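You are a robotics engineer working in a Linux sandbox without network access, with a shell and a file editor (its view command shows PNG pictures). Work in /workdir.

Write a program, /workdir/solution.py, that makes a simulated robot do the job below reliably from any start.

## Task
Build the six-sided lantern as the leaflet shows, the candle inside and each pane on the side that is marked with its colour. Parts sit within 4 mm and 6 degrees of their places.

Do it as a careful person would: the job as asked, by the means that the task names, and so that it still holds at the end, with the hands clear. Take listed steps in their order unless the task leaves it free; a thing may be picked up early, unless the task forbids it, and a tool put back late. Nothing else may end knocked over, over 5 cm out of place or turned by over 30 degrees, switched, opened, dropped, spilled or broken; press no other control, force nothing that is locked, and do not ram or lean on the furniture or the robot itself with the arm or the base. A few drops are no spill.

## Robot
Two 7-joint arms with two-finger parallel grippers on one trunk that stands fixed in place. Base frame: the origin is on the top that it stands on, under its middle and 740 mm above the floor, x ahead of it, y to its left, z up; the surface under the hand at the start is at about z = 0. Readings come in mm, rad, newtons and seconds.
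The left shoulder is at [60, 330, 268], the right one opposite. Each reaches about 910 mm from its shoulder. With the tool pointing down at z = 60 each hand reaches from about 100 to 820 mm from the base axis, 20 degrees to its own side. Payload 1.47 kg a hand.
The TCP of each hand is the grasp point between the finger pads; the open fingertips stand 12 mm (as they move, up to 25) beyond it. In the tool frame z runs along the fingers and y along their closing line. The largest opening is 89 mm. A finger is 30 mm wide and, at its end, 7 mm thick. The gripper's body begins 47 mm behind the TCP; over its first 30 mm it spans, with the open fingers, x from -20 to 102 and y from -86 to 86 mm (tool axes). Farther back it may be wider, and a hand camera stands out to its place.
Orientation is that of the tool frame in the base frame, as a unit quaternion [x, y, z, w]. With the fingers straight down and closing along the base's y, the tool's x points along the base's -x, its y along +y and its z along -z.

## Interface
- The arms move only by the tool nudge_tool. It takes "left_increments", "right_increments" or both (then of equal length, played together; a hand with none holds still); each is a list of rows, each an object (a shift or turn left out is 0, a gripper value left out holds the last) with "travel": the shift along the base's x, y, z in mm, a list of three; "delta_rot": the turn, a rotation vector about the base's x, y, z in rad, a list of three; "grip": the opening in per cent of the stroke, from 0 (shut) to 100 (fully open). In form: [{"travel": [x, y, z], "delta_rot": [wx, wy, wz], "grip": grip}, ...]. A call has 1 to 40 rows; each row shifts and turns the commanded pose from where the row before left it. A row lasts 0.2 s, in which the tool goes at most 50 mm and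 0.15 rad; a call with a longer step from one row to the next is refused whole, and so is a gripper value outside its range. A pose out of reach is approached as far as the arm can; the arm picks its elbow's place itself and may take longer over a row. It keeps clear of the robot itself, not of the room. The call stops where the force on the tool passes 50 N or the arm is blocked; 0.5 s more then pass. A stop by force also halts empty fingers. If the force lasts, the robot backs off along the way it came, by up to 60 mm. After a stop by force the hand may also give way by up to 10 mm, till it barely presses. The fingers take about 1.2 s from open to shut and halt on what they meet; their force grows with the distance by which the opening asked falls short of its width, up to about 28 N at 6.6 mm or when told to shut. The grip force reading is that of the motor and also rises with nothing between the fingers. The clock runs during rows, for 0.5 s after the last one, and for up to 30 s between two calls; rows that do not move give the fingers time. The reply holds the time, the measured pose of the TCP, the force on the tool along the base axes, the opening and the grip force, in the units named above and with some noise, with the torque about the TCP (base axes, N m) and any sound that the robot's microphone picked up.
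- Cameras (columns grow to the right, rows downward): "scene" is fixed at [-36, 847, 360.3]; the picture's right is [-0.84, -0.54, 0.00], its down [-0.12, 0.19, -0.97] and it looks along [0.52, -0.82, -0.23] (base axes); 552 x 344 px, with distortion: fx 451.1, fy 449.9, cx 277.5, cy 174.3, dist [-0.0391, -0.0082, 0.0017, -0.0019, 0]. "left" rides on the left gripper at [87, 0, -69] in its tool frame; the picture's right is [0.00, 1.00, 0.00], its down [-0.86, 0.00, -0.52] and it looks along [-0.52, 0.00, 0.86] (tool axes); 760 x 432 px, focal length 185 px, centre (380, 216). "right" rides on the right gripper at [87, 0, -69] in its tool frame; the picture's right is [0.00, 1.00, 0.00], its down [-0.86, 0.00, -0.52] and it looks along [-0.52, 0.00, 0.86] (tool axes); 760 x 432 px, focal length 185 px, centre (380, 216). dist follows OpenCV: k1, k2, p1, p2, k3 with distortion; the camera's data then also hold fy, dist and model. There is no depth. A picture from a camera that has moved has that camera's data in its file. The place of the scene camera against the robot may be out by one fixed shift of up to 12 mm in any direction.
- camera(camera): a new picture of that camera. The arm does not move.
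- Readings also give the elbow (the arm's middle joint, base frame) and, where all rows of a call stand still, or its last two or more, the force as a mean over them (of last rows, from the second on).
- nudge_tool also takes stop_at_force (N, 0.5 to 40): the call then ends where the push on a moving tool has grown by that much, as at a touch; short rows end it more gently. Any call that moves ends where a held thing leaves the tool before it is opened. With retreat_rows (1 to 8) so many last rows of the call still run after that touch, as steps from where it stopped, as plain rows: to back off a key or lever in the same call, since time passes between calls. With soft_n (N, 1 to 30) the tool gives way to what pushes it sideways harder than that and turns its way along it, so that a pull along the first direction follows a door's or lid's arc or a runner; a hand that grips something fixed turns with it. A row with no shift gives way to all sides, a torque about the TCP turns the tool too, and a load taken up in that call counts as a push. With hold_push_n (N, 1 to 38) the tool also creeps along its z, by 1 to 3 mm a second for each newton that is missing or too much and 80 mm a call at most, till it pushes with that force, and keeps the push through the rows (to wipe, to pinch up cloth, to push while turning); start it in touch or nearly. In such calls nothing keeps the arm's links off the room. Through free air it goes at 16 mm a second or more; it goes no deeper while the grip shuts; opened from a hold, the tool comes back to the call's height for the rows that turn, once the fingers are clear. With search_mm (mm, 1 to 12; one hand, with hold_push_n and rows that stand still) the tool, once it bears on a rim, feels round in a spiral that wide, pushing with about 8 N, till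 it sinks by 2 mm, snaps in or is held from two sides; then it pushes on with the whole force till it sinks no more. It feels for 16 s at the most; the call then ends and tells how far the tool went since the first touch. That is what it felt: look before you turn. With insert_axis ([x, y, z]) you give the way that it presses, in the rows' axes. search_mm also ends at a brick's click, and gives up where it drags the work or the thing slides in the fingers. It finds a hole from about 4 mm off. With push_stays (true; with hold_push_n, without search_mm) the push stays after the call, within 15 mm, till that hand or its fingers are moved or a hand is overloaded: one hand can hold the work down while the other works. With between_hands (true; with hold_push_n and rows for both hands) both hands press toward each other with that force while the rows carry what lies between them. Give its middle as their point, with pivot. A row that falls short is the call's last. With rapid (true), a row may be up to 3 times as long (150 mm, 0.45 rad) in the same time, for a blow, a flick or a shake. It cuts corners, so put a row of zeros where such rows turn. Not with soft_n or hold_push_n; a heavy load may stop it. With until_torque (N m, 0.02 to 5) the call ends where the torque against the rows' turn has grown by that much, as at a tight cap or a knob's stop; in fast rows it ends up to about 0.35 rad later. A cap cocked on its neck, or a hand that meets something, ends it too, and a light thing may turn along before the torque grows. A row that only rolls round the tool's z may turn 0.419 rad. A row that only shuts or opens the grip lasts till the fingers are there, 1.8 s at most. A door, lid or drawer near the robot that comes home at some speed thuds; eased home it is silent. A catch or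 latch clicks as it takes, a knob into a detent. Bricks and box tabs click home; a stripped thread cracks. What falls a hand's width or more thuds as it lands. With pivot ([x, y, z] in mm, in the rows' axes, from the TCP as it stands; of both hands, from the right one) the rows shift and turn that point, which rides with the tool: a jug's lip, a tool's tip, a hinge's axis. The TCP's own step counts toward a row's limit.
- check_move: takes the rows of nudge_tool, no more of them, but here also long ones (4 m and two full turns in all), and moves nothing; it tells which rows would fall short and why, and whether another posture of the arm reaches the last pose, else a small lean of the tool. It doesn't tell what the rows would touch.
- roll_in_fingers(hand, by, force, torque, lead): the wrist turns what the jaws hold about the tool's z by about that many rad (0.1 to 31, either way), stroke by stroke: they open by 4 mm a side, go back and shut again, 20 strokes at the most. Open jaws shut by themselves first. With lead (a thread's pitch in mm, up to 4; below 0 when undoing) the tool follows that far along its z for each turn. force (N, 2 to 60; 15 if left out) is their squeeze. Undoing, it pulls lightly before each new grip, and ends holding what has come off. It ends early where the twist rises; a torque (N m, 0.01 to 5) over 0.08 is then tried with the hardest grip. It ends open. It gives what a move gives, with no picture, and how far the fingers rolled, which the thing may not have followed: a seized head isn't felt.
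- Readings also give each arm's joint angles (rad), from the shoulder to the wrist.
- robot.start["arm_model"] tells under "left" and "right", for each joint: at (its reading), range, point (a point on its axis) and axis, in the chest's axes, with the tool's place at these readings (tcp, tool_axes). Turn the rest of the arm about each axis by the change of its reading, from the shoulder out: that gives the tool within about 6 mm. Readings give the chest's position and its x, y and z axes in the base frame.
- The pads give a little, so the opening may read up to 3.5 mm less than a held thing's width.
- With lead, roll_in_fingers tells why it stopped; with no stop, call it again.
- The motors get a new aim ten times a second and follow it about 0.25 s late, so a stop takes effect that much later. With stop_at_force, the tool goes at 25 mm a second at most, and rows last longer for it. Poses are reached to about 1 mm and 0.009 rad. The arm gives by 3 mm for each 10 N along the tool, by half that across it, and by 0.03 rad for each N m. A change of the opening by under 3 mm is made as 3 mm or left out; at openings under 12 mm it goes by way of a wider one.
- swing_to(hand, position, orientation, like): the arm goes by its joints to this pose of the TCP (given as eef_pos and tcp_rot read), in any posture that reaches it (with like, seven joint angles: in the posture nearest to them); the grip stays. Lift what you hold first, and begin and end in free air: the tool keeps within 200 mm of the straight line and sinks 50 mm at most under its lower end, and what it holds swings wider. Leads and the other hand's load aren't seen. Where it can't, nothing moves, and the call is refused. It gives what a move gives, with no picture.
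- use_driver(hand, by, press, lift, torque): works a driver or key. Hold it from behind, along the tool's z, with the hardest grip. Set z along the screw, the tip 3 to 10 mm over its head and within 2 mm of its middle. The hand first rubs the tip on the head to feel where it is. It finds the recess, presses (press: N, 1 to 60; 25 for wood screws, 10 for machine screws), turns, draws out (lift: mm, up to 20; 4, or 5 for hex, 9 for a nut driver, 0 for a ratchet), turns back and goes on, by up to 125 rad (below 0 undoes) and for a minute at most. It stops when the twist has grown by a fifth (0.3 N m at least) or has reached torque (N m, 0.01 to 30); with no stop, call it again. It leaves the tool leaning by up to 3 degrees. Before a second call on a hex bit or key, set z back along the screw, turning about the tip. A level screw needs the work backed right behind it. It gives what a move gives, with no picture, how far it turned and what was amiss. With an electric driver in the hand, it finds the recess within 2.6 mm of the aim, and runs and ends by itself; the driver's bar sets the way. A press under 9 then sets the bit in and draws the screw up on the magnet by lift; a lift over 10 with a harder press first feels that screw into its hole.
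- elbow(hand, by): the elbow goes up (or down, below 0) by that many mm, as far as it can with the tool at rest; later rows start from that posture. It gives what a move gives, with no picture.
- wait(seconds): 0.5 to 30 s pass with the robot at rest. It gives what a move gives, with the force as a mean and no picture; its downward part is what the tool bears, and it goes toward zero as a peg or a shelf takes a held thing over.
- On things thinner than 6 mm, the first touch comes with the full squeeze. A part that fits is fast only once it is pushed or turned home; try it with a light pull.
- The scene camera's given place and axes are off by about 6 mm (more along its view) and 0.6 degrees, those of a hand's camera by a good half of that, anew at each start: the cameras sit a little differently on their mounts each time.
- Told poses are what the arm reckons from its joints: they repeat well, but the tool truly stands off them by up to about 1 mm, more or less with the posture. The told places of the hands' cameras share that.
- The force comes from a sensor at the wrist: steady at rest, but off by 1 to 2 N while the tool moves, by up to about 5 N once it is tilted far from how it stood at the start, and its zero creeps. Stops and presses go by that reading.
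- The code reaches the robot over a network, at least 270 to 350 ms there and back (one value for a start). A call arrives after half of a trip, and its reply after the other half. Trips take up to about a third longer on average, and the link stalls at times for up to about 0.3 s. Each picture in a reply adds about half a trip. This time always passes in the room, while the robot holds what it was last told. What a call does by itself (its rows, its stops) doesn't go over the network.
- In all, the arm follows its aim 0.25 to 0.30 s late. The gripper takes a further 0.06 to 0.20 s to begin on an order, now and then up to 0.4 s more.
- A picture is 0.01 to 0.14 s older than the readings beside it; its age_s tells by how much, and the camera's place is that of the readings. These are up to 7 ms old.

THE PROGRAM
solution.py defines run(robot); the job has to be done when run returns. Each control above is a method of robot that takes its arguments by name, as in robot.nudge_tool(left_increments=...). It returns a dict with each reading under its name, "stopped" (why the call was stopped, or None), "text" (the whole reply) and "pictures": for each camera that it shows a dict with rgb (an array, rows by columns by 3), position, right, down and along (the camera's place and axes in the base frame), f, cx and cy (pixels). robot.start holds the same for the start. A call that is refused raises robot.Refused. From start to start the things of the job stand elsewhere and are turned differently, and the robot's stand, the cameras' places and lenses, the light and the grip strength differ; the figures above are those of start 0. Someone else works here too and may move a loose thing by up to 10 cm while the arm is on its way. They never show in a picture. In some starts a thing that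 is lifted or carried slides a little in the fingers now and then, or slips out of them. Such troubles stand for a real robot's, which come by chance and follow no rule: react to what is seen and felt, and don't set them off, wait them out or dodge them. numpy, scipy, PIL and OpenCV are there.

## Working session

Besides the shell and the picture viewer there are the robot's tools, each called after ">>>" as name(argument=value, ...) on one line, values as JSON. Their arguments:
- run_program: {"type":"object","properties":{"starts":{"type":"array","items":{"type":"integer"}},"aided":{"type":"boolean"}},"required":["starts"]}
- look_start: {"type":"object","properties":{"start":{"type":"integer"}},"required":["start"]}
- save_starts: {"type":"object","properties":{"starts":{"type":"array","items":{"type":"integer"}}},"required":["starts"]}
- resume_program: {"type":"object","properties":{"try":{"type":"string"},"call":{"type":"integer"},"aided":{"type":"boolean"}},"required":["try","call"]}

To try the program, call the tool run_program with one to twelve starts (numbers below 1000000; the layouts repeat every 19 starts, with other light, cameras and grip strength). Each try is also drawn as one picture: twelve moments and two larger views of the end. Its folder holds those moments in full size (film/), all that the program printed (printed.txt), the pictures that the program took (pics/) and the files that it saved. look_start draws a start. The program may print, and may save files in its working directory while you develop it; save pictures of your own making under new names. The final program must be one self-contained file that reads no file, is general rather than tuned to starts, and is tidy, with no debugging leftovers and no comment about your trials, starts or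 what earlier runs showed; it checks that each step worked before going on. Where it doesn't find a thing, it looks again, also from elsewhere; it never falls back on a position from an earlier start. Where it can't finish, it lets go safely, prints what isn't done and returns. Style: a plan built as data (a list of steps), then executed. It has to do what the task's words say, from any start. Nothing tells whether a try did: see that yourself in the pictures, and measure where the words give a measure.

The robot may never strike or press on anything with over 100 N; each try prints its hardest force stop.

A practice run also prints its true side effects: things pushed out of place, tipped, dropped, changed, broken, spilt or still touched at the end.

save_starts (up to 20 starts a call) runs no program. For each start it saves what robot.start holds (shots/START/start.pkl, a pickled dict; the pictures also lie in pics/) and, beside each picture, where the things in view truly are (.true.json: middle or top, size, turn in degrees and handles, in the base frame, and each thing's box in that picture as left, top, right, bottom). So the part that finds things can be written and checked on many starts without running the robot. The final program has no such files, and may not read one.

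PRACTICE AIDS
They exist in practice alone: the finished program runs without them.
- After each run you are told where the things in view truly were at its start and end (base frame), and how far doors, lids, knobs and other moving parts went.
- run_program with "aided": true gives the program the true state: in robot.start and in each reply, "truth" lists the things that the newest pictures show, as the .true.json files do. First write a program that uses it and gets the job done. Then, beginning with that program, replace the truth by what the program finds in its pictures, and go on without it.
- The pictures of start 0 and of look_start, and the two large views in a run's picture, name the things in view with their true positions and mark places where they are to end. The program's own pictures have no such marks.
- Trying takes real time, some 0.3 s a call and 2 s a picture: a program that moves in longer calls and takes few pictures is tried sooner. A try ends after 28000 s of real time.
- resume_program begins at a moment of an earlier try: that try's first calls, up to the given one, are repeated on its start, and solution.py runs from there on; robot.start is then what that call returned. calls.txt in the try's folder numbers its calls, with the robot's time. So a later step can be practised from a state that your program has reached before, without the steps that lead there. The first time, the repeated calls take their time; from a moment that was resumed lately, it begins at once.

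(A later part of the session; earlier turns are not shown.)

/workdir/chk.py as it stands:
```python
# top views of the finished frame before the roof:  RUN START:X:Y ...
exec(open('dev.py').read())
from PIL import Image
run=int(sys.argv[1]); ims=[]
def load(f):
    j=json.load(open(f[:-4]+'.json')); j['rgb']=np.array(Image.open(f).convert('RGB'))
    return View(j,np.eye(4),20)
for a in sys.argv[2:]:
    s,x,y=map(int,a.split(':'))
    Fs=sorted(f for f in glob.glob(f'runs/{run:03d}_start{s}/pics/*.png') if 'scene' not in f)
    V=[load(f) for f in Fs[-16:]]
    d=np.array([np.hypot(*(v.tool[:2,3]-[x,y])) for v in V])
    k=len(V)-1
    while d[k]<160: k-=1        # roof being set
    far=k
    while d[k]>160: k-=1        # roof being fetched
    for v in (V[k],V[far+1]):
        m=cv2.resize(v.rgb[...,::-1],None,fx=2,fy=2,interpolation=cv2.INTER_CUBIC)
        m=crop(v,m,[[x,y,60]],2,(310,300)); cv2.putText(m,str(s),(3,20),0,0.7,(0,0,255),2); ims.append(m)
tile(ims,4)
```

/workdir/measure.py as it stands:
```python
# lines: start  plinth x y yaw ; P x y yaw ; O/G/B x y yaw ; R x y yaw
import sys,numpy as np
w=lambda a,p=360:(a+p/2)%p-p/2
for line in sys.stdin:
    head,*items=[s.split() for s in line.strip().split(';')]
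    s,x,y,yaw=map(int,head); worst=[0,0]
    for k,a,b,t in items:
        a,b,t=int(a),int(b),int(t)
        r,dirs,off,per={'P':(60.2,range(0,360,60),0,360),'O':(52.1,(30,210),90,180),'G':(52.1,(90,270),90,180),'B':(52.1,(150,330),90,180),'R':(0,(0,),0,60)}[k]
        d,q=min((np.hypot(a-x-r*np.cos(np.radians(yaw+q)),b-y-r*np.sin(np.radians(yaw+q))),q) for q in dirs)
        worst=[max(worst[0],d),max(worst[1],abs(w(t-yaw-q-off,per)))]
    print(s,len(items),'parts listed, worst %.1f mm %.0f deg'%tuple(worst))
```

```bash
cd /workdir && sed -n 900,1420p solution.py
```

```text
        path = []
        for share in (np.arange(count) + 1) / count:
            radius, azimuth, z, wrist = ends[0] + (ends[1] - ends[0]) * share
            spot = np.r_[self.shoulder + radius * place(yaw=azimuth)[:2, 0], z]
            path.append(tool_at(spot, azimuth + wrist + 180) @ blend(*leans, share))
        return path

    def route(self, a, b, **pace):
        """The path between two places: up if need be, across at a safe height and short of the leaflet, and down."""
        up, down = way_out(a, TRAVEL_HEIGHT), way_out(b, TRAVEL_HEIGHT)[::-1]
        across = [drawn_back(at) for at in self.arc(up[-1], down[0], **pace)]
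        return through(up, **pace) + across + through(down, **pace)

    def posture(self, path, extra_room=0):
        """Joint angles at the path's beginning from which the arm can follow it with its elbow tucked in, or None."""
        azimuth, wrist = np.radians([self.polar(path[0])[1], self.wrist(path[0])])
        for swivel in (0, 0.4, -0.4, 0.8, -0.8, 1.2, -1.2, 1.6, -1.6):
            seed = np.array([-self.side * azimuth + swivel, 0, -swivel, 1.9, 0, 1.25, self.side * wrist])
            joints = self.arm.solve(seed, path[0])
            if joints is not None and self.arm.follows(joints, path, self.elbow_room + extra_room):
                return joints
        return None

    def swing(self, path, joints=None):
        """Brings the hand up, and over to the high place where a path begins, in a posture that suits that path."""
        goal = path[0]
        for extra_room in EXTRA_ROOMS:
            joints = self.posture(path, extra_room) if joints is None else joints
        if joints is None:
            raise Trouble(f"the {self.name} arm does not reach there")
        self.rise()
        try:
            reply = self.robot.swing_to(hand=self.name, position=goal[:3, 3].tolist(), like=joints.tolist(),
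                                        orientation=Rotation.from_matrix(goal[:3, :3]).as_quat().tolist())
        except self.robot.Refused as refusal:
            raise Trouble(f"the {self.name} arm cannot swing there ({refusal})")
        self.readings.update(reply)
        if reply["stopped"]:
            raise Trouble(f"the {self.name} arm did not get there ({reply['stopped']})")

    def send(self, rows, opening=None, **options):
        """Plays the rows, and returns why they were stopped, if they were."""
        if opening is not None:
            rows = [dict(row, grip=float(np.clip(100 * opening / STROKE, 0, 100))) for row in rows]
        for first in range(0, len(rows), 40):
            reply = self.robot.nudge_tool(**{f"{self.name}_increments": rows[first:first + 40]}, **options)
            self.readings.update(reply)
            if reply["stopped"]:
                return reply["stopped"]
        return None

    def follow(self, path, opening=None):
        stopped = self.send(rows_along(self.at, path) + [{"travel": [0, 0, 0]}] * 2, opening)
        miss = untwist(inverse(path[-1]) @ self.at)
        if stopped or np.linalg.norm(miss[:3]) > 15 or np.linalg.norm(miss[3:]) > 4:
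            raise Trouble(f"the {self.name} arm did not get there ({stopped or 'out of reach'})")

    def manages(self, path, extra_room):
        return self.arm.follows(np.array(self.read("joint angles")), path, self.elbow_room + extra_room + 15)

    def travel(self, goal):
        """Goes to the goal by a safe way, changing the arm's posture if that keeps the elbow tucked in."""
        path = self.arc(self.at, goal, 25) if gap(self.at, goal) < 25 else self.route(self.at, goal)
        up, down = way_out(self.at, TRAVEL_HEIGHT + 50), way_out(goal, TRAVEL_HEIGHT + 50)[::-1]
        for extra_room in EXTRA_ROOMS:
            if self.manages(path, extra_room):
                return self.follow(path)
            joints = self.posture(down[:1] + through(down), extra_room)
            if joints is not None:
                self.follow(through(up, step=25))
                self.swing(down, joints)
                return self.follow(through(down, step=25))
        raise Trouble(f"the {self.name} arm cannot get there with this grip")

    def rise(self, step=40.0):
        if self.at[2, 3] < TRAVEL_HEIGHT - 10:
            self.glide(at_height(self.at, TRAVEL_HEIGHT), step=step)

    def glide(self, goal, opening=None, step=25.0):
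        self.follow(straight(self.at, goal, step), opening)

    def settle(self, goal, within=0.3):
        """Comes to the goal as closely as the joints allow."""
        for attempt in range(5):
            miss = untwist(inverse(self.at) @ goal)
            if np.linalg.norm(miss[:2]) < within + 0.04 * attempt and abs(miss[2]) < 1 and abs(miss[3:]).max() < 0.35:
                return
            self.glide(goal, step=12)
        if np.linalg.norm(self.at[:3, 3] - goal[:3, 3]) > 3:
            raise Trouble(f"the {self.name} arm is held back")

    def shift(self, by, step, opening=None, **options):
        """A straight move from the commanded place, which leaves a sideways press as it is."""
        count = int(max(1, np.ceil(np.linalg.norm(by) / step)))
        return self.send([{"travel": (np.array(by, float) / count).tolist()}] * count, opening, **options)

    def feel(self, by, step, force, **options):
        """Shifts by that much or till it touches, and tells whether it touched."""
        return self.shift(by, step, stop_at_force=force, **options) is not None

    def feel_down(self, by, step, force, **options):
        return by > 0.2 and self.feel([0, 0, -by], step, force, **options)

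    def lower(self, goal, guarded):
        """Comes down to the goal, feeling its way over the last stretch; tells whether it got there untouched."""
        self.glide(raised(goal, np.clip(self.at[2, 3] - goal[2, 3], 0, guarded)))
        return not self.feel_down(self.at[2, 3] - goal[2, 3], 5, 5)

    def push_home(self, goal, depth):
        """Pushes the part down into a seat that deep, yielding sideways at its mouth.

        Returns how far it stays short of the goal, or None if it meets nothing.
        """
        def short():
            return self.at[2, 3] - goal[2, 3]
        touched = (self.feel_down(short() - max(depth - 20, -7), 1.5, 10, soft_n=1)
                   or self.feel_down(short() - 8, 4, 8) or self.feel_down(short() + 7, 1.5, 8))
        return short() if touched else None

    def withdraw(self):
        """Takes a level hand back from the meeting place and aside."""
        if lean_of(self.at) > 70:
            self.glide(self.level(130))
            path = self.arc(self.at, self.aside())
            if self.manages(path, 0):
                self.follow(path)
            else:
                self.swing(path[-1:])

    def can_follow(self, path):
        reply = self.robot.check_move(**{f"{self.name}_increments": rows_along(self.at, path)})
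        return f"{self.name} hand would fall short" not in reply

    def grip(self, opening):
        self.send([{}], opening)

    def close_on(self, goal, out, grasp):
        """Feels its way in to a grip and closes, or else backs out. Across a part it first finds what that lies on."""
        growth, self.grasp = finger_length(grasp.width) - finger_length(grasp.opening), grasp
        touched = self.feel(goal[:3, 3] - self.at[:3, 3] - (growth + 5) * grasp.across * out, 5 - 2 * grasp.across, 5)
        if not touched or grasp.across and (self.at[:3, 3] - goal[:3, 3]) @ out < 4:
            if grasp.across:
                self.shift(growth * out, 3)
            else:
                self.settle(goal)
            self.grip(0)
            if self.holds():
                return True
            self.grip(grasp.opening)
        self.shift(60 * out, 10)
        return False

    def holds(self):
        return abs(self.read("opening") - self.grasp.width) < min(4, self.grasp.width / 2)

    def let_go(self):
        self.part.left_at, self.part = self.at, None
        self.grip(self.grasp.opening)

    def look(self):
        view = View(self.robot.camera(camera=self.name)["pictures"][self.name], self.mount, self.read("opening"))
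        self.offset = view.tool[:3, 3] - self.read("eef_pos")
        return view

    def hold(self, held, seemed=None):
        """Notes the part's place in the tool frame, and where the hand's own camera then makes it out to be."""
        self.known = self.held = held
        self.seemed = held if seemed is None else seemed

    def has_slid(self, view, others):
        """Whether the part has moved in the fingers by more than their own camera can follow."""
        if not self.holds():
            raise Trouble("it slipped out of the fingers")
        seems = fit_in_hand(view, self.part, self.known, others)
        if seems is None or np.linalg.norm(seems[:3, 3] - self.seemed[:3, 3]) > 4:
            return True
        self.held = seems @ inverse(self.seemed) @ self.known
        return False


# ---------------------------------------------------------------- what stands on the table

@dataclass
class Kind:
    name: str
    shape: Shape            # as it is seen from close by
    standing: Shape         # as it is seen on a plinth or holder
    rough: Shape            # as it is seen when it may lie anyhow
    tone: str
    rolls: bool
    period: int             # the turn after which it is the same again
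    grip: float             # the TCP's height above its foot
    width: float            # what the jaws close on
    opening: float          # the jaws' gap on the way in
    turns: dict             # the headings that the hand may have against it, each with its cost
    tries: list             # the shifts along and across the hand, and the turns, with which it is offered to its seat
    lying_grips: range      # how far from its foot it may be picked up when it lies
    low_grip: float         # up to where such a grip leaves room for the other hand


ANY_TURN = dict.fromkeys(range(0, 360, 15), 0)
GROOVE_IN_SIGHT = {30: 0, 60: 0, 90: 40, -30: 0, -60: 0, -90: 40}       # at a right angle the jaws may twist a post
POST_TURNS = {**GROOVE_IN_SIGHT, **dict.fromkeys((0, 120, 150, 180, -150, -120), 60)}


def both_ways(*offsets):
    return [(0, 0, 0)] + [tuple(sign * value for value in offset) for offset in offsets for sign in (1, -1)]


SHIFTS = both_ways((1.2, 0, 0), (0, 1.2, 0), (2.5, 0, 0), (0, 2.5, 0), (4, 0, 0))
TWISTS = both_ways((0, 0, 4), (2.5, 0, 0), (0, 0, 8), (2.5, 0, 4), (2.5, 0, -4), (0, 0, 12), (0, 2, 0), (5, 0, 0))
KINDS = {kind.name: kind for kind in (
    Kind("candle", CANDLE, CANDLE, CANDLE, "pale", rolls=True, period=45, grip=42, width=38, opening=62,
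         turns=ANY_TURN, tries=SHIFTS, lying_grips=range(0, 45, 11), low_grip=0),
    Kind("post", POST, standing_post_shape(), round_post_shape(), "brass", rolls=True, period=360, grip=107, width=18,
         opening=36, turns=POST_TURNS, tries=TWISTS, lying_grips=range(11, 122, 11), low_grip=55),
    Kind("pane", PANE, loose_pane_shape(), PANE, "glass", rolls=False, period=180, grip=90, width=4, opening=22,
         turns={0: 0, 180: 0}, tries=SHIFTS, lying_grips=range(10, 99, 11), low_grip=43),
    Kind("roof", ROOF, ROOF, ROOF, "brass", rolls=False, period=60, grip=95, width=20.4, opening=45,
         turns=ANY_TURN, tries=SHIFTS, lying_grips=range(0), low_grip=0))}

# A place for a part on a thing, and how far the part sinks into it.
Seat = namedtuple("Seat", "thing local depth")


class Part:
    """A part of the kit. It lies at its local place on a thing, or is on its way."""

    def __init__(self, kind, home):
        self.kind, self.home = KINDS[kind], home
        self.colour, self.thing, self.local = None, None, None
        self.fitted, self.in_doubt, self.failures, self.evidence = False, False, 0, 0.0
        self.left_at, self.missed_at = None, []         # where a hand last had it, and where grips on it failed
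        self.laid_at = []                               # where it has been set down on the table
        self.searches = 0                               # how often it has been looked for since it was last touched
        self.views = []                                 # those that show it, if it has gone astray
        self.move_to(home.thing, home.local)

    def move_to(self, thing, local=None):
        if self.thing:
            self.thing.parts.remove(self)
        self.thing, self.local = thing, local
        if thing:
            thing.parts.append(self)

    @property
    def at(self):
        return self.thing.at @ self.local

    @property
    def middle(self):
        return self.at @ place(*self.kind.rough.filling.mean(0))

    @property
    def tone(self):
        return self.colour or self.kind.tone


class Thing:
    """What stands on the table as one: a plinth or holder with the parts in it, or a part by itself."""

    def __init__(self, name, body, period):
        self.name, self.body, self.period = name, body, period
        self.at, self.parts = None, []
        self.freedom = np.array([1, 1, 0, 0, 0, period > 0], float)
        self.least_share = 0.6 if period else 0.45

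    def shape(self, without=None):
        shape = Shape().add(self.body, np.eye(4))
        for part in self.parts:
            if part is not without:
                shape.add(part.kind.standing, part.local)
        return shape


class Table:
    def __init__(self):
        self.plinth = Thing("plinth", plinth_shape(), 60)
        self.ground = Thing("table", Shape(), 0)            # bears the parts that have gone astray
        self.ground.at = np.eye(4)
        self.things, self.parts, self.marks = [self.plinth], [], None
        for thing, kind, slots, depth in ((Thing("roof", Shape(), 60), "roof", [np.eye(4)], 0),
                                          (Thing("post holder", POST_HOLDER, 180), "post", POST_SLOTS, TENON),
                                          (Thing("pane holder", PANE_HOLDER, 180), "pane", PANE_SLOTS, 16),
                                          (Thing("candle", Shape(), 0), "candle", [np.eye(4)], 0)):
            self.things.append(thing)
            self.parts += [Part(kind, Seat(thing, slot, depth)) for slot in slots]

    def shape(self, without=None):
        """All that has been found, in the base frame, but for one thing or part."""
        shape = Shape()
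        for thing in self.things + [self.ground]:
            if thing.at is not None and thing is not without:
                shape.add(thing.shape(without), thing.at)
        return shape

    @property
    def span(self):
        """From where to where along y the kit stands; beyond that the table may end, or there may be a wall."""
        middles = [thing.at[1, 3] for thing in self.things]
        return min(middles) - 100, max(middles) + 80

    def overhang(self, points):
        return abs(points[:, 1] - points[:, 1].clip(*self.span)).max()

    def spare(self, kind, colour=None):
        """The parts of that kind and colour which are not yet in the lantern."""
        return [part for part in self.parts
                if not part.fitted and part.kind.name == kind and colour in (None, part.colour)]

    def free_seats(self, step):
        """The step's seats that are still empty; of the sides, the one with its mark next to the last part."""
        fitted = [part for part in self.plinth.parts if part.fitted]
        places = [at for k, at in enumerate(step.seats) if not step.colour or self.marks[k] == step.colour]
        places = [at for at in places if all(part.kind.name != step.kind or gap(part.local, at) > 5 for part in fitted)]
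        if step.colour:
            places = [min(places, key=lambda at: gap(at, fitted[-1].local))]
        return [Seat(self.plinth, at, step.depth) for at in places]

    def search(self, views, thing, near=False, calibrated=True):
        """The best fit of a thing to the views, anywhere or near its last place; None if none is good.

        Before the cameras are calibrated it is fitted to one view only, in which it may seem to float or be sunk.
        """
        shape, others = thing.shape(), self.shape(without=thing)
        area, yaws = WORK_AREA, np.arange(0, max(thing.period, 5), 5)
        if near:
            area = thing.at[:2, 3] + np.array([[-140], [140]])
            yaws = yaw_of(thing.at) + (np.arange(-45, 46, 5) if thing.period else yaws)
        freedom, found = thing.freedom + [0, 0, 0.5 * (not calibrated), 0, 0, 0], []
        for at in likely_places(views, shape, area, yaws):
            best = best_views(views, shape, at, others, 2 if calibrated else 1)
            one = fit_in_turn(best, shape, snap(best[:1], shape, [at], others, 8 * thing.freedom), others, freedom)
            if one.share > thing.least_share + 0.05 and one.count >= 30:
                found.append((one.share + colour_match(best, shape, one.at, others), one))
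        return max(found, key=lambda pair: pair[0])[1] if found else None

    def track(self, view, thing, load):
        """Brings a thing's place up to date from one view, and tells whether it was seen."""
        shape, others = thing.shape(), self.shape(without=thing).add(load, view.tool)
        found = fit([view], shape, snap([view], shape, [thing.at], others, 7 * thing.freedom, toll=2), others,
                    4 * thing.freedom)
        if found.share > thing.least_share and found.count >= 15:
            thing.at = found.at
        return thing.at is found.at or not shape.solids

    def locate(self, views, part, guesses):
        """The best fit of a single part to the views, near one of these places; the earlier ones are likelier."""
        shape, others = part.kind.shape, self.shape(without=part)
        freedom = np.array([1, 1, 3, 2, 2, 2 * (part.kind.name != "candle")])
        starts = [snap(views, shape, [at], others, [0, 0, 2, 0, 0, 0]) for at in guesses]
        fits = [fit(views, shape, at, others, freedom) for at in starts]
        return fits[np.argmax([found.share - 0.02 * k for k, found in enumerate(fits)])]

    def sits(self, views, part):
        """Whether the views show the part down in its seat."""
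        found = self.locate(views, part, [raised(part.at, z) for z in range(0, 17, 4)])
        miss = untwist(inverse(part.at) @ found.at)
        colour = colour_votes(views, [part.tone], apply(part.at, part.kind.rough.filling), self.shape(without=part))[0]
        return found.share > 0.65 and colour > 0.25 and np.linalg.norm(miss[:3]) < 3.5 and np.linalg.norm(miss[3:]) < 5

    def find_seated(self, views, part, seats):
        """Tells whether the views show a part in one of these seats, and notes that."""
        for seat in seats:
            part.move_to(seat.thing, seat.local)
            found, before = self.search(views, seat.thing, near=seat.depth > 0), seat.thing.at
            seat.thing.at = found.at if found else before
            if self.sits(best_views(views, part.kind.shape, part.at, self.shape(without=part), 3), part):
                part.fitted = seat.thing is self.plinth
                return True
            seat.thing.at = seat.thing.at if seat.depth else before
        part.move_to(None)
        return False

    def find_stray(self, views, part, seats, least_worth):
        """Tells whether the views show a part anywhere and anyhow, perhaps askew in a seat, and notes that."""
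        kind, others = part.kind, self.shape(without=part)
        known = [other for other in self.parts if other.thing and other is not part]
        maps = [unexplained(view, part, known) for view in views]
        spots = [apply(seat.thing.at @ seat.local, kind.rough.corners.mean(0)) for seat in seats]
        spots += blobs(views, maps, part.left_at)
        trials = [fill_blob(views, maps, kind.rough, spot, aloft) for spot, aloft in product(spots, (2, 150))]
        most, found = max(votes for _, votes in trials), []
        for at, votes in trials:
            if votes > 0:
                best = best_views(views, kind.rough, at, others)
                found.append((fit_loose(best, kind, at, others), best, 0.2 * votes / most))

        def worth(one):
            return worth_of(*one[:2], part, others) + one[2]

        found = [(best_nearby(*one[:2], part, others), *one[1:]) for one in sorted(found, key=worth)[-2:]]
        best = max(found, key=worth, default=None)
        if best and worth(best) > least_worth and best[0].share > 0.6:
            self.note_stray(part, best[1], best[0].at)
        return part.thing is self.ground

    def note_stray(self, part, views, at):
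        part.views, points, others = views, part.kind.rough.filling, self.shape(without=part)
        at = levelled(views, part.kind.rough, at, others)
        if part.kind.name == "post" and lean_of(at) < 60:
            at = turned_by_grooves(views, at, others)
        lifted = [raised(at, by) for by in np.arange(0, 6, 0.5)]
        sunk = [-min(others.clearance(apply(at, points)).min(), apply(at, points)[:, 2].min(), 0) for at in lifted]
        part.move_to(self.ground, lifted[np.argmin(sunk + 0.1 * np.arange(len(sunk)))])

    def track_stray(self, view, part):
        """Brings a stray part's place up to date with one more view, and tells whether that shows it."""
        views, others = part.views[-5:] + [view], self.shape(without=part)
        at = fit_loose(views, part.kind, part.at, others, reaches=(2.5, 1.5, 1, 1)).at
        self.note_stray(part, views, at)
        return fit([view], part.kind.rough, at, others, np.ones(6), reaches=(1.5, 1)).share > 0.4

    def read_grooves(self, view):
        """A post stands in its slot either way round; the notches in its top tell which."""
        for post in self.parts:
            if post.kind.name == "post" and post.thing is post.home.thing:
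                if view.shows(apply(post.at, np.vstack(NOTCHES)), Shape(), self.shape(without=post)).all():
                    post.evidence += notch_contrast(view, post.at)
                if post.evidence < 0:
                    post.local, post.evidence = post.local @ place(yaw=180), -post.evidence
                    post.home = post.home._replace(local=post.home.local @ place(yaw=180))

    def read_colours(self, views):
        """Reads the colours of the plinth's marks and of the panes, and tells whether they are all clear."""
        panes = self.spare("pane")
        marks = [apply(self.plinth.at @ place(yaw=60 * k + 30), MARK) for k in range(6)]
        faces = [(apply(pane.at, PANE_FACE), self.shape(without=pane)) for pane in panes]
        others = self.shape(without=self.plinth)
        self.marks = two_of_each([colour_votes(views, MARK_TONES, mark, others) for mark in marks])
        colours = two_of_each([colour_votes(views, COLOURS, *face) for face in faces])
        if not (self.marks and colours):
            return False
        for k, (pane, colour) in enumerate(zip(panes, colours)):
            pane.colour = colour
            self.plinth.body.patch(MARK_TONES[COLOURS.index(self.marks[k])], apply(place(yaw=60 * k + 30), MARK))
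        return True


# ---------------------------------------------------------------- choosing a grip

# In the part's frame: the tool's place and the direction from which it comes. A grip serves to "seat" the part, to
# "pass" it to the other hand, or only to "move" it to where there is more room.
Grip = namedtuple("Grip", "tool out across purpose width opening cost")
Way = namedtuple("Way", "hand part grip seat joints path")
CAMERA_HOUSING = block(np.linspace(62, 106, 5), np.linspace(-24, 24, 5), np.linspace(-150, -56, 9))
TILTS = {0: 0, -10: 25, -20: 60, -30: 110, -36: 170, 10: 40, 20: 80}
WRIST_RANGE = 140.0
OTHER_SHOULDER_ROOM = 235.0
BASE_REACH = 105.0          # the leaflet stands at least this far behind the middle of the plinth or a holder


def grips_from_above(part):
    kind, up = part.kind, np.array([0, 0, 1])
    for (turn, turn_cost), (tilt, tilt_cost) in product(kind.turns.items(), TILTS.items()):
        tool = tool_at([0, 0, kind.grip], turn) @ nodded(tilt)
        yield Grip(tool, up, False, "seat", kind.width, kind.opening, turn_cost + tilt_cost)
        for shift in (0, 7, -7, 14, -14, 21, -21) if kind.name == "pane" and part.thing.name == "table" else ():
            yield Grip(place(shift, 0, 16) @ tool, up, False, "move", kind.width, 14, 400 + 3 * abs(shift) + tilt_cost)


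def grips_from_across(part):
    """Grips on a part that lies, with the fingertips no deeper than what it lies on."""
    kind, length = part.kind, part.kind.rough.corners[:, 2].max()
    for reverse, from_foot, tilt, play in product((False, True), kind.lying_grips, (0, 20, 40, -20), (18, 9)):
        end, height = (end_for_end(np.eye(4), length), length - from_foot) if reverse else (np.eye(4), from_foot)
        passes = tilt == 0 and height <= kind.low_grip and (kind.name == "pane" or not reverse)
        cost = 300 + kind.low_grip - height if passes else 600 + abs(from_foot - np.mean(kind.lying_grips))
        cost += 2 * abs(tilt) + 8 * (18 - play)
        (x, y, _), up = (part.at @ end)[2, :3], part.at[2, :3]
        for turn in np.degrees(np.arctan2(y, x)) + np.arange(-30, 31, 15) if kind.rolls else range(0, 360, 90):
            depth, width, _ = np.ptp(apply(place(yaw=-turn), kind.rough.corners), axis=0)
            tips = [depth / 2 - min(depth, 35) + 16 * abs(np.sin(np.radians(tilt))), 0, height + 12 * np.sign(tilt)]
            tool = end @ place(yaw=turn) @ tool_at(tips, 0) @ nodded(90 + tilt) @ place(z=-finger_length(width))
            out = unit(up - up @ tool[:3, 1] * tool[:3, 1])
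            yield Grip(tool, out, True, "pass" if passes else "move", width, width + play, cost)


@cache
def whole_hand(opening):
    return gripper_shape(opening).solid(CAMERA_HOUSING)


def room_for(hand_shape, tool, obstacles):
    """How near the hand at that place comes to these points; below 0 where they are inside it."""
    points = apply(inverse(tool), obstacles)
    points = points[(points[:, 2] < 45) & (np.linalg.norm(points, axis=1) < 220)]
    return hand_shape.clearance(points).min(initial=99)


def crowding(hand_shape, tool, obstacles):
    """The cost of coming nearer to the obstacles than is comfortable."""
    room = room_for(hand_shape, tool, obstacles)
    return 40 * max(0.0, 8 - room) + 120 * max(0.0, -1 - room)


def kit_points(table, part):
    """Points on all the kit but this part."""
    shape = table.shape(without=part)
    others = [apply(other.at, other.kind.rough.filling) for other in table.parts if other.thing and other is not part]
    return np.vstack([shape.edges[::2, 0], shape.corners, *others])


def robot_points(hands):
    """Points on the robot's columns."""
    columns = [(*hand.shoulder, 70) for hand in hands] + [(0, 0, 45)]
    return np.vstack([ring(radius, z) + [x, y, 0] for x, y, radius in columns for z in range(10, 340, 25)])


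def leaflet_points(table, at, reach):
    """Points on the leaflet if it stood as near as it can behind something of that reach at this place."""
    x, y = at[:2, 3]
    foot = max(x + reach, LEAFLET_FOOT, (table.plinth.at[0, 3] + BASE_REACH) * (abs(y - table.plinth.at[1, 3]) < 150))
    wall = block([foot], y + np.arange(-150, 151, 20), range(0, 260, 20))
    return wall + np.outer(wall[:, 2], [0.5, 0, 0])


def room_points(table, part, hands):
    """Points on the robot, on a hand that holds the part out, and on the leaflet behind the part and the plinth."""
    return np.vstack([robot_points(hands), *(apply(hand.at, CAMERA_HOUSING) for hand in hands if hand.part),
                      leaflet_points(table, part.at, 100 if part.kind.name == "roof" else 55),
```

```bash
cd /workdir && sed -n 1420,1979p solution.py
```

```text
                      leaflet_points(table, part.at, 100 if part.kind.name == "roof" else 55),
                      leaflet_points(table, table.plinth.at, BASE_REACH)])


def is_blocked(hand_shape, tool, kit, solids):
    """Whether the hand at that place would be in the table or in the kit."""
    corners = apply(tool, hand_shape.corners)
    return min(corners[:, 2].min(), solids.clearance(corners).min(), room_for(hand_shape, tool, kit)) < -1.5


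def grips_by_cost(table, part, seats, hands):
    """All the ways to get the part from where it is to one of the seats, the most comfortable first."""
    astray, kit, solids = part.thing is table.ground, kit_points(table, part), table.shape(without=part)
    obstacles = np.vstack([kit, room_points(table, part, hands)])
    at_seat = np.vstack([kit[kit[:, 2] < POST_TOP + 20], robot_points(hands),
                         leaflet_points(table, seats[0].thing.at, BASE_REACH)])
    turned = [seat._replace(local=seat.local @ place(yaw=yaw))
              for seat in seats for yaw in range(0, 360, part.kind.period)]
    found = []
    for grip in [*grips_from_above(part), *(grips_from_across(part) if astray else ())]:
        start, opened, shut = part.at @ grip.tool, whole_hand(round(grip.opening) - 3), whole_hand(round(grip.width))
        if min(-start[2, 2], part.at[2, :3] @ grip.out) < 0.55:
            continue
        stages = [(opened, 2), (shut, 2), (opened, 20), (opened, 45)]
        if astray and any(is_blocked(shape, backed_off(part, grip, by), kit, solids) for shape, by in stages):
            continue
        start_cost = grip.cost + crowding(opened, start, obstacles) + lean_of(start) * (1 + 2 * astray)
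        start_cost += 150 * sum(abs(untwist(inverse(start) @ at)).max() < 8 for at in part.missed_at)
        for hand, other in (hands, hands[::-1]):
            if grip.purpose != "seat":
                seat, end = None, hand.level(0) if grip.purpose == "pass" else at_height(start, TRAVEL_HEIGHT)
                shoulder_room = max(hand.polar(seat.thing.at @ seat.local)[0] for seat in seats)
            else:
                seat = min(turned, key=lambda seat: abs(hand.wrist(seat.thing.at @ seat.local @ grip.tool)))
                end = seat.thing.at @ seat.local @ grip.tool
                shoulder_room = other.polar(end)[0]
            wrist = max(abs(hand.wrist(at)) for at in (start, end))
            awkward = wrist > WRIST_RANGE or min(shoulder_room, other.polar(start)[0]) < OTHER_SHOULDER_ROOM
            if not hand.part and (astray or not awkward):
                reach = max(hand.polar(start)[0] - other.polar(start)[0], 0) + 0.2 * hand.polar(end)[0]
                end_cost = max(crowding(shape, end, at_seat) for shape in (opened, shut))
                cost = start_cost + end_cost + 0.5 * wrist + reach + 400 * awkward
                found.append((cost, hand, grip, seat, end))
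    return sorted(found, key=lambda way: way[0])


def backed_off(part, grip, by):
    """The tool's place that far from the grip, on the line along which it comes."""
    return part.at @ place(*by * grip.out) @ grip.tool


def ways(table, part, seats, hands, highest_cost=2500):
    """Yields the grips that an arm can carry through, with a liking for those which keep its elbow tucked in."""
    options, given = grips_by_cost(table, part, seats, hands), set()
    trials = [(option[0] + toll, k, room) for k, option in enumerate(options) for room, toll in EXTRA_ROOMS.items()]
    for cost, k, extra_room in sorted(trials)[:500]:
        _, hand, grip, seat, end = options[k]
        near = backed_off(part, grip, 75)
        over = at_height(near, max(TRAVEL_HEIGHT, near[2, 3] + 30))
        path = [over] + straight(over, near, 60) + [backed_off(part, grip, 0), near, over]
        onward = hand.route(over, end, step=70, turn=25) if seat else []
        joints = hand.posture(path + onward, extra_room) if cost < highest_cost and k not in given else None
        if joints is not None:
            given.add(k)
            yield Way(hand, part, grip, seat, joints, path if any(one.part for one in hands) else path + onward)


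def clear_places(table, hand, hands):
    """Yields places for the tool at which the part that it holds rests on the table, the roomiest first.

    A lying part should not point at the shoulder, or the wrist could not turn far enough to stand it up.
    """
    x, _, z = hand.held[:3, 2]
    nod = nodded(wrap(np.degrees(np.arctan2(z, x)) + 90 * (not hand.grasp.across), 180))
    load, fingers = apply(hand.held, hand.part.kind.rough.filling[::4]), whole_hand(round(hand.grasp.opening)).corners
    obstacles, found = cKDTree(np.vstack([kit_points(table, hand.part), robot_points(hands)])[:, :2]), []
    for radius, azimuth, wrist in product(range(260, 560, 20), range(-40, 80, 5), range(-120, 121, 30)):
        outward = place(yaw=-hand.side * azimuth)[:2, 0]
        tool = tool_at(hand.shoulder + radius * outward, 180 + wrist - hand.side * azimuth, 0) @ nod
        part = apply(tool, load)
        points = np.vstack([part, apply(tool, fingers)])
        if 170 < points[:, 0].min() and points[:, 0].max() < LEAFLET_FOOT:
            room = min(obstacles.query(points[:, :2])[0].min(), 45)
            cost = 0.02 * gap(tool, hand.at) + 0.03 * abs(wrist) + 20 * ((tool @ hand.held)[:2, 2] @ outward < -0.2)
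            cost += 15 * any(gap(tool, at) < 60 for at in hand.part.laid_at) + 0.4 * table.overhang(part)
            found.append((cost - room, raised(tool, -points[:, 2].min())))
    for _, tool in sorted(found, key=lambda one: one[0]):
        if hand.posture(straight(at_height(tool, TRAVEL_HEIGHT), tool, 70)) is not None:
            yield tool


def level_room(points, obstacles):
    """How much room these points have on average, seen from above."""
    return np.minimum(cKDTree(obstacles[:, :2]).query(points[:, :2])[0], 45).mean()


def shoves(table, part, hands):
    """Yields ways to shove a part that cannot be gripped to where it has more room, the most promising first."""
    body, solids, kit = apply(part.at, part.kind.rough.filling), table.shape(without=part), kit_points(table, part)
    obstacles, middle = np.vstack([kit, room_points(table, part, hands)]), body.mean(0)
    finger, found = whole_hand(0), []
    least = min(solids.clearance(body).min(), 0) - 2
    stances = [tool_at([0, 0, 16 * abs(np.sin(np.radians(tilt)))], turn) @ nodded(tilt) @ place(z=-finger_length(0))
               for turn, tilt in product(range(0, 360, 90), (0, -25, 25, 45))]
    for bearing, length in product(range(0, 360, 15), (45, 75, 110)):
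        along = place(yaw=bearing)[:3, 0]
        if any(solids.clearance(body + by * along).min() < least for by in range(15, length + 1, 15)):
            continue
        if middle[0] + length * along[0] < 130:
            continue
        shoved = body + length * along
        gain = level_room(shoved, obstacles) - 0.05 * length - 0.2 * table.overhang(shoved)
        for tip, aside in product({1, DECK + 3, max(1, middle[2] - 10)}, (0, -12, 12)):
            track = place(*middle[:2], tip, bearing) @ place(y=aside)
            ahead = apply(inverse(track), body)
            ahead = ahead[(abs(ahead[:, 1]) < 10) & (ahead[:, 2] > 1)]
            for stance in stances if len(ahead) else ():
                start = track @ place(ahead[:, 0].min() - 26) @ stance
                tried = sum(gap(start, at) < 20 for at in part.missed_at)
                cost = 0.1 * abs(aside) + 0.03 * abs(tip - middle[2]) + 0.15 * lean_of(start) + 30 * tried
                found.append((cost - gain, start, along, length))
    for _, start, along, length in sorted(found, key=lambda one: one[0]):
        line = [frame(start[:3, :3], start[:3, 3] + by * along) for by in np.linspace(0, length + 15, 6)]
        meets = min(room_for(finger, at, body) for at in line[1:4]) < -0.5 < room_for(finger, start, body) - 3
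        if meets and not any(is_blocked(finger, at, obstacles, solids) for at in line + [raised(start, 40)]):
            path = [at_height(line[0], TRAVEL_HEIGHT), *line, at_height(line[-1], TRAVEL_HEIGHT)]
            for hand in sorted(hands, key=lambda hand: abs(hand.polar(start)[0] - 380)):
                joints = hand.posture(path) if abs(hand.wrist(start)) < WRIST_RANGE else None
                if joints is not None:
                    yield Way(hand, part, None, None, joints, path)


# ---------------------------------------------------------------- the job

# The leaflet's steps: which part goes in, its possible places on the plinth, and how far it sinks in there.
Step = namedtuple("Step", "kind colour seats depth")
PLAN = [Step("candle", None, [place(z=RECESS_FLOOR)], DECK - RECESS_FLOOR),
        *[Step("post", None, SOCKETS, TENON)] * 6,
        *[Step("pane", colour, SIDES, POST_TOP - DECK) for colour in 2 * COLOURS],
        Step("roof", None, [place(z=POST_TOP - ROOF_SKIRT)], ROOF_SKIRT)]
MOVES, PATIENCE = 30, 1500  # the most moves and seconds that are spent on one step

# Where the hands go to look over the table: x, y, z and heading. The further rounds serve if something is missing.
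LOOK_OUTS = [[(460, -260, 330, 190), (450, 180, 330, 180), (420, 450, 330, 200), (450, -50, 330, 180)],
             [(300, -200, 300, 150), (330, 300, 300, 240), (480, 330, 300, 120), (330, 60, 300, 200)],
             [(450, -150, 300, 260), (450, 80, 300, 100), (300, 450, 300, 150), (280, -50, 300, 230)]]
PASSING_LOOKS = [(50, 110), (110, 0), (0, 0)]                                # the wrist's turn and the way aside
CALIBRATION_LOOKS = [(100, 280), (100, 170), (0, 170), (-100, 170)]         # the wrist's turn and the height


class Builder:
    def __init__(self, robot):
        self.readings = dict(robot.start)
        self.hands = Hand(robot, "left", self.readings), Hand(robot, "right", self.readings)
        self.table = Table()

    def other(self, hand):
        return self.hands[hand is self.hands[0]]

    def make_room(self, hand, path):
        """Takes the other hand out of the way of this one's path, unless it is holding a part out."""
        other = self.other(hand)
        aside = np.clip(260 + max(other.side * at[1, 3] for at in path), 0, 460)
        if other.side * other.at[1, 3] < aside - 15 and not other.part:
            other.swing([other.aside(max(aside, 330))])

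    def bring(self, hand, path, joints=None):
        """Swings an empty hand to the beginning of a path."""
        self.make_room(hand, path)
        hand.swing(path, joints)

    def look_over(self, look_outs):
        """Views from these places, each with the hand that took it."""
        views = []
        for x, y, z, heading in look_outs:
            hand = self.hands[y < 0]
            self.bring(hand, [tool_at([x, y, z], heading)])
            views.append((hand, hand.look()))
        return views

    def look_round(self, spot):
        """Views of a spot from three sides, as far as the nearer hand gets there."""
        spot = place(spot[0, 3], np.clip(spot[1, 3], *self.table.span))
        hand, views = min(self.hands, key=lambda hand: abs(hand.polar(spot)[0] - 380)), []
        for wrist in (100, 0, -100):
            try:
                self.bring(hand, [hand.looking_at(spot, wrist, TRAVEL_HEIGHT)])
                views.append(hand.look())
            except Trouble:
                continue
        return views

    def survey(self):
        """Finds the kit, calibrates both cameras on the plinth, and reads the colours."""
        table, seen, calibrated = self.table, [], False
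        for look_outs in LOOK_OUTS:
            seen += self.look_over(look_outs)
            if not calibrated:
                found = table.search([view for _, view in seen], table.plinth, calibrated=False)
                if not found:
                    continue
                table.plinth.at, calibrated = at_height(found.at, 0), True
                seen += [(hand, view) for hand in self.hands[::-1] for view in self.calibrate(hand)]
                for hand, view in seen:
                    view.mount = hand.mount
            views = [view for _, view in seen]
            for thing in table.things:
                if thing.at is None:
                    found = table.search(views, thing)
                    thing.at = found and found.at
            if all(thing.at is not None for thing in table.things) and table.read_colours(views):
                for view in views:
                    table.read_grooves(view)
                return
        missing = [thing.name for thing in table.things if thing.at is None]
        raise Trouble(f"not found: {', '.join(missing)}" if missing else "the colours cannot be told apart")

    def calibrate(self, hand):
        """Works out how the hand's camera sits on its mount from views round the plinth, and returns these."""
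        plinth = self.table.plinth
        for _ in range(3):
            self.bring(hand, [hand.looking_at(plinth.at, *look) for look in CALIBRATION_LOOKS])
            sightings = []
            for look in CALIBRATION_LOOKS:
                hand.follow(hand.arc(hand.at, hand.looking_at(plinth.at, *look)))
                view = hand.look()
                found = self.table.search([view], plinth, near=True, calibrated=False)
                if found:
                    plinth.at = at_height(found.at, 0)
                    sightings.append((view, found.at))
            found = len(sightings) > 2 and fit_mount(sightings, plinth.body)
            if found and found.share > 0.7:
                hand.mount, plinth.at = sightings[0][0].mount, found.at
                return [view for view, _ in sightings]
        raise Trouble(f"the {hand.name} camera gives no clear view of the plinth")

    def watch(self, hand, thing, wary=True):
        """Takes a look that brings the held part's place and the thing's up to date, and tells whether all is well.

        If either has moved much, the hand leaves its place to find out how.
        """
        view = hand.look()
        if hand.part and hand.has_slid(view, self.table.shape()) and wary:
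            self.inspect(hand)
            return False
        load = Shape().add(hand.part.kind.shape, hand.held) if hand.part else Shape()
        if thing and not self.table.track(view, thing, load):
            self.find_again(hand, thing)
            return False
        if not hand.part:
            self.table.read_grooves(view)
        return True

    def find_again(self, hand, thing):
        """Looks for a thing that is no longer where it was, from above and from both sides."""
        hand.rise()
        above, views = hand.at, []
        for aside in (0, 110, -110):
            try:
                hand.travel(place(y=hand.side * aside) @ above)
            except Trouble:
                continue
            views.append(hand.look())
            found = self.table.search(views, thing, near=True)
            if found:
                thing.at = found.at
                return
        raise Trouble(f"the {thing.name} is out of sight")

    def inspect(self, hand):
        """Shows the held part to the other hand's camera, which sees from the side how it sits between the pads."""
        other, part = self.other(hand), hand.part
        spot = MEETING + [0, hand.side * 55, 60]
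        hand.travel(place(*spot, 180 - heading_of(hand.at)) @ frame(hand.at[:3, :3], np.zeros(3)))
        path = [other.aside()] + other.arc(other.aside(), other.level(130))
        other.swing(path)
        other.follow(path)
        views = [hand.look(), other.look()]
        other.withdraw()
        if not hand.holds():
            raise Trouble("it slipped out of the fingers")
        held = fit_from_two_sides(views, part, hand.known)
        if held is not None:
            hand.hold(held, fit_in_hand(views[0], part, held, self.table.shape()))

    def approach(self, options):
        """Brings a hand to the beginning of the first of these ways that is open, and returns that way."""
        for way in islice(options, 20):
            with suppress(Trouble):
                self.bring(way.hand, way.path, way.joints)
                if way.hand.can_follow(way.path):
                    return way
        raise NoWay("no hand gets at it")

    def close_in(self, way):
        """Goes to the part and closes on it, unless a closer look calls for another way; tells whether it did."""
        hand, part, grip, planned = way.hand, way.part, way.grip, way.part.at
        for back in (max(200 - (planned @ grip.tool)[2, 3], 75) if lean_of(planned) < 15 else 75, 50):
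            hand.glide(backed_off(part, grip, back), grip.opening)
            if part.thing is not self.table.ground:
                if not self.watch(hand, part.thing):
                    return False
            elif not self.table.track_stray(hand.look(), part):
                raise Trouble("it is not where it was seen")
            if abs(untwist(inverse(planned) @ part.at)).max() > 15:
                hand.rise()
                return False
        hand.settle(backed_off(part, grip, 45), within=1.0)
        if not hand.close_on(backed_off(part, grip, 0), part.at[:3, :3] @ grip.out, grip):
            raise Trouble("the fingers did not get hold of it")
        return True

    def take(self, way):
        """Picks the part up, out of the other hand if that has it; tells whether it did."""
        hand, part, grip = way.hand, way.part, way.grip
        try:
            if not self.close_in(way):
                return False
        except Trouble:
            part.missed_at.append(backed_off(part, grip, 0))
            raise
        miss, out = (inverse(hand.at) @ backed_off(part, grip, 0))[:3, 3], part.at[:3, :3] @ grip.out
        hand.part, part.in_doubt, part.searches = part, True, 0
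        hand.hold(place(miss[0], 0, miss[2]) @ inverse(grip.tool))
        part.move_to(None)
        if self.other(hand).part:
            self.other(hand).let_go()
            self.other(hand).withdraw()
        stopped = hand.shift(25 * out, 5)
        if stopped:
            raise Trouble(stopped)
        hand.rise(step=15)
        return True

    def pass_over(self, giver, seats):
        """Holds a part upright that was picked up lying, and takes it by its top with the other hand.

        Returns the way on: to one of the seats if that is easy, or else back to the part's holder.
        """
        taker, part, table = self.other(giver), giver.part, self.table
        self.make_room(giver, [giver.level(0)])
        giver.travel(giver.level(130))
        giver.glide(giver.level(0))
        spot, views = giver.at @ giver.held, [giver.look()]
        looks = [place(y=taker.side * aside) @ taker.looking_at(spot, wrist, MEETING[2] + 190)
                 for wrist, aside in PASSING_LOOKS]
        self.bring(taker, looks)
        for look in looks:
            taker.follow(taker.arc(taker.at, look))
            views.append(taker.look())
        held = fit_from_two_sides(views, part, giver.held) if giver.holds() else None
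        if held is None:
            raise Trouble("it is not seen in the fingers")
        giver.hold(held)
        at, table.ground.body = views[0].tool @ held, views[0].gripper
        with suppress(NoWay):
            table.note_stray(part, views, end_for_end(at, PANE_HEIGHT) if part.colour and at[2, 2] < 0 else at)
            for _ in range(3):
                options = chain(ways(table, part, seats, self.hands, 700), ways(table, part, [part.home], self.hands))
                way = self.approach(way for way in options if way.seat)
                if self.take(way):
                    table.ground.body = Shape()
                    return way
        raise Trouble("the other hand cannot take it")

    def offer(self, hand, seat, along, across, turn):
        """One try to push the held part into its seat, a little off the place that is seen; tells if it went in."""
        hides_seat = hand.part.kind.name == "roof"

        def goal():
            at = seat.thing.at @ seat.local @ place(yaw=turn) @ inverse(hand.held)
            return frame(np.eye(3), place(yaw=heading_of(at))[:3, :2] @ [along, across]) @ at

        def stand_point():
            radius = hand.polar(goal())[0]
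            about_shoulder = place(*hand.shoulder, yaw=hand.side * np.degrees(120 * hides_seat / radius))
            return at_height(about_shoulder @ inverse(place(*hand.shoulder)) @ goal(), TRAVEL_HEIGHT)

        for wary in (True, True, False, False):
            hand.travel(stand_point())
            if not self.watch(hand, seat.thing, wary):
                continue
            hand.travel(at_height(goal(), TRAVEL_HEIGHT))
            if not hand.lower(raised(goal(), seat.depth + 10), 25):
                self.inspect(hand)
            elif self.watch(hand, None if hides_seat else seat.thing, wary):
                break
        else:
            raise Trouble("it cannot be lined up with its place")
        hand.settle(raised(goal(), seat.depth + 10))
        near_enough = np.clip(seat.depth / 3, 4, 7)
        short = hand.push_home(goal(), seat.depth)
        if short is not None and near_enough < short < seat.depth - 5:
            short = hand.push_home(goal(), seat.depth)
        if not hand.holds():
            raise Trouble("it slipped out of the fingers")
        if short is not None and short < near_enough:
            return True
        hand.shift([0, 0, max(10, goal()[2, 3] + seat.depth + 10 - hand.at[2, 3])], 4)
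        return False

    def put(self, hand, seat):
        """Puts the held part into a seat and lets go of it."""
        part = hand.part
        for count, offset in enumerate(2 * part.kind.tries[:1] + part.kind.tries):
            if count % 5 == 2:
                self.inspect(hand)
            if self.offer(hand, seat, *offset):
                hand.let_go()
                part.move_to(seat.thing, seat.local)
                hand.shift([0, 0, 60], 10)
                return
        raise Trouble("it does not go into its place")

    def confirm(self, hand, part):
        """Looks at a part that has been let go of, from up to three sides, till it is seen to sit in its place."""
        spot, heading, inward = hand.at[:3, 3], heading_of(hand.at), -np.sign(hand.wrist(hand.at))
        for turn in (60, 100, 140):
            hand.travel(tool_at(spot, heading + inward * turn))
            view = hand.look()
            if self.table.track(view, part.thing, Shape()) and self.table.sits([view], part):
                part.fitted = True
                return
        raise Trouble("it is not seen to sit in its place")

    def lay_down(self, hand):
        """Sets the held part down on the table where it has most room."""
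        for goal in islice(clear_places(self.table, hand, self.hands), 0, 100, 10):
            with suppress(Trouble):
                self.make_room(hand, [goal])
                hand.travel(raised(goal, 50))
                hand.part.laid_at.append(goal)
                break
        if hand.holds():
            hand.feel_down(hand.at[2, 3], 4, 4)
        hand.let_go()

    def free_hands(self):
        """Leaves both hands empty, upright and above the kit. A held part goes back to its holder if it can."""
        self.table.ground.body = Shape()
        for hand in sorted(self.hands, key=lambda hand: hand.part is not None):
            if hand.part:
                hand.part.move_to(None)
            if hand.part and hand.holds() and not hand.grasp.across:
                with suppress(Trouble):
                    self.make_room(hand, [hand.part.home.thing.at])
                    self.put(hand, hand.part.home)
            if hand.part and hand.holds():
                self.lay_down(hand)
            elif hand.part:
                hand.let_go()
            hand.withdraw()
            hand.rise(step=15)

    def look_for(self, part, seats):
        """Finds out where a part is after a mishap: back in its holder, in one of its seats, or astray."""
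        self.free_hands()
        spot = part.left_at = part.middle if part.thing else part.left_at
        seats = [part.home] + [seat for seat in seats if gap(spot, seat.thing.at @ seat.local) < 40]
        views = self.look_round(spot)
        if not (views and self.table.find_seated(views, part, seats)):
            for look_outs, least_worth in zip(LOOK_OUTS, (1.0, 0.9, 0.8)):
                views += [view for _, view in self.look_over(look_outs)]
                if self.table.find_seated(views, part, seats) or self.table.find_stray(views, part, seats, least_worth):
                    break
        part.in_doubt, part.searches = False, part.searches + 1

    def fetch(self, part, seats):
        """Takes a part to one of the seats, or at least out of a tight spot."""
        way = self.approach(ways(self.table, part, seats, self.hands))
        if self.take(way):
            way = self.pass_over(way.hand, seats) if way.grip.purpose == "pass" else way
            if way.seat:
                self.put(way.hand, way.seat)
            if part.thing is self.table.plinth:
                self.confirm(way.hand, part)

    def shove(self, part):
        """Shoves a stray part gently with shut fingers to where it has more room."""
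        way = self.approach(shoves(self.table, part, self.hands))
        hand, start, end = way.hand, way.path[1], way.path[-2]
        part.in_doubt, part.searches = True, 0
        part.missed_at.append(start)
        hand.glide(at_height(start, 170), opening=0)
        hand.settle(at_height(start, 165), within=1.0)
        if hand.feel_down(hand.at[2, 3] - start[2, 3] + 3, 4, 4):
            hand.shift([0, 0, 1], 1)
        if hand.at[2, 3] > start[2, 3] + 8:
            raise Trouble("the fingers do not get down beside it")
        along = end[:3, 3] - start[:3, 3]
        hand.feel(along, 4, 4)
        hand.shift(-6 * unit(along), 3)

    def moves(self, part, step, turn):
        """Yields what may be done next with a part, each with its rank.

        The steps take their turns, but a part gone astray comes first. If it is hemmed in on its holder, the others
        there do. It is shoved if there is no grip for it, or if grips keep failing.
        """
        seats, astray = self.table.free_seats(step), part.thing is self.table.ground
        if part.in_doubt or part.searches < 3 and (astray or not part.thing):
            yield (-1 if part.in_doubt else 4,), part, partial(self.look_for, part, seats)
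        if part.thing:
            nearness = min(hand.polar(part.at)[0] for hand in self.hands)
            yield (0 if astray else 2, turn, part.failures, nearness), part, partial(self.fetch, part, seats)
        if astray and part.kind.lying_grips:
            hemmed_in, often_missed = gap(part.middle, part.home.thing.at) < 80, len(part.missed_at) % 3 == 2
            yield (3 if hemmed_in else -0.5 if often_missed else 1,), part, partial(self.shove, part)

    def make_move(self, moves):
        """Makes the best of the moves for which there is a way, and returns the part that it concerned."""
        for _, part, act in sorted(moves, key=lambda move: move[0]):
            try:
                act()
            except NoWay:
                continue
            except Trouble as trouble:
                print(f"{name_of(part.colour, part.kind.name)}: {trouble}")
                part.in_doubt = True
            return part
        raise Trouble("no hand gets at the next part")

    def advance(self, steps):
        """Works at these steps till one is done, and returns it."""
        step_of = {part: step for step in steps[::-1] for part in self.table.spare(step.kind, step.colour)}
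        deadline = self.readings["time_s"] + PATIENCE
        for _ in range(MOVES):
            part = self.make_move(move for part, step in step_of.items()
                                  for move in self.moves(part, step, steps.index(step)))
            if part.fitted:
                return step_of[part]
            if self.readings["time_s"] > deadline:
                break
            part.failures += 1
        raise Trouble(f"no {steps[0].kind} can be got into its place")

    def stand_clear(self):
        """Lets go of what is still held, and takes both hands up and aside."""
        for act in (self.free_hands, *(partial(hand.swing, [hand.aside()]) for hand in self.hands)):
            try:
                act()
            except (Trouble, self.hands[0].robot.Refused) as trouble:
                print(trouble)


def name_of(colour, kind):
    return f"{colour} {kind}" if colour else kind


def run(robot):
    builder, to_do = Builder(robot), list(PLAN)
    try:
        builder.survey()
        while to_do:
            to_do.remove(builder.advance([step for step in to_do if step.kind == to_do[0].kind]))
    except (Trouble, robot.Refused) as trouble:
        print(f"Stopped: {trouble}.")
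    builder.stand_clear()
    left = ", ".join(name_of(step.colour, step.kind) for step in to_do)
    print(f"Not done: {left}." if to_do else "The lantern is built.")
```

```bash
cd /workdir && cmp solution.py sol_v32.py && ls runs | grep -E '^04[12]' && python3 measure.py <<'EOF'
82 409 -71 174;P 349 -65 174;P 373 -120 -126;P 384 -16 114;P 433 -126 -67;P 468 -78 -7;O 361 -92 -65;G 403 -123 174;B 450 -102 -127;B 366 -41 -125;R 409 -72 -126
86 368 31 -42;P 323 71 138;P 311 12 -162;P 356 -27 -102;P 425 50 19;P 380 90 78;P 413 -9 -43;O 317 42 -102;G 333 -7 -42;B 384 -18 -162;O 419 20 -102;B 351 80 -162;R 368 30 -162
87 206 -37 73;P 247 -81 -47;P 189 -94 -107;P 265 -23 13;O 218 -87 -167;G 256 -52 -106;R 206 -38 -47
88 347 21 -101;P 290 1 -161;P 301 60 139;P 335 -38 -101;P 358 80 80;P 392 -18 -40;P 403 41 19;O 363 -29 -161;G 398 12 -101;O 330 70 -161;G 295 31 -101;B 312 -18 -41;R 347 20 -101
90 260 -1 85;P 205 -26 -154;P 255 -60 -94;P 314 25 26;P 309 -35 -34;O 282 -47 -155;G 312 -5 -94;B 230 -43 146;R 260 -2 85
91 200 -16 -12;P 161 -61 -133;P 142 -4 169;P 182 41 108;P 219 -73 -71;P 259 -28 -12;P 241 29 49;O 250 0 -72;G 189 -67 168;B 239 -50 -133;G 211 35 169;B 162 19 -132;R 201 -17 -11
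92 290 22 19;P 233 2 -161;P 245 61 139;P 279 -37 -101;P 347 41 19;P 302 80 79;P 336 -18 -41;O 324 60 -41;G 307 -27 -161;B 341 11 -101;G 274 71 -162;B 239 32 -101;R 291 20 19
93 367 42 -26;P 371 -18 -86;P 313 68 154;P 317 8 -145;P 417 75 34;P 363 102 94;P 421 15 -26;O 315 39 -86;G 344 -4 154;B 396 -1 -146;O 419 46 -86;G 390 89 154;B 338 85 -147;R 367 41 -86
94 177 -45 -100;P 166 -104 -100;P 234 -25 19;P 223 -84 -41;O 194 -94 -160;G 228 -55 -100;R 176 -46 -40
101 409 -72 174;P 349 -65 174;P 384 -16 114;P 433 -127 -66;P 373 -120 -126;P 469 -78 -6;O 361 -93 -66;G 404 -124 174;B 451 -103 -126;B 367 -41 -126;R 409 -72 -126
107 347 21 -101;P 290 2 -160;P 301 61 139;P 335 -38 -101;P 392 -18 -41;P 403 41 19;O 364 -28 -161;G 398 12 -101;G 296 32 -101;B 313 -18 -41;R 347 21 -101
EOF
python3 chk.py 42 86:368:31 87:206:-37 88:347:21 90:260:-1 91:200:-16 92:290:22 93:367:42 94:177:-45 101:409:-72 107:347:21
```

```text
041_start82
042_start101
042_start107
042_start86
042_start87
042_start88
042_start90
042_start91
042_start92
042_start93
042_start94
82 10 parts listed, worst 1.2 mm 1 deg
86 12 parts listed, worst 1.1 mm 1 deg
87 6 parts listed, worst 1.0 mm 1 deg
88 12 parts listed, worst 1.2 mm 1 deg
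90 8 parts listed, worst 1.2 mm 1 deg
91 12 parts listed, worst 1.4 mm 1 deg
92 12 parts listed, worst 2.2 mm 1 deg
93 13 parts listed, worst 1.0 mm 1 deg
94 6 parts listed, worst 1.4 mm 1 deg
101 10 parts listed, worst 1.1 mm 0 deg
107 10 parts listed, worst 1.1 mm 1 deg
```

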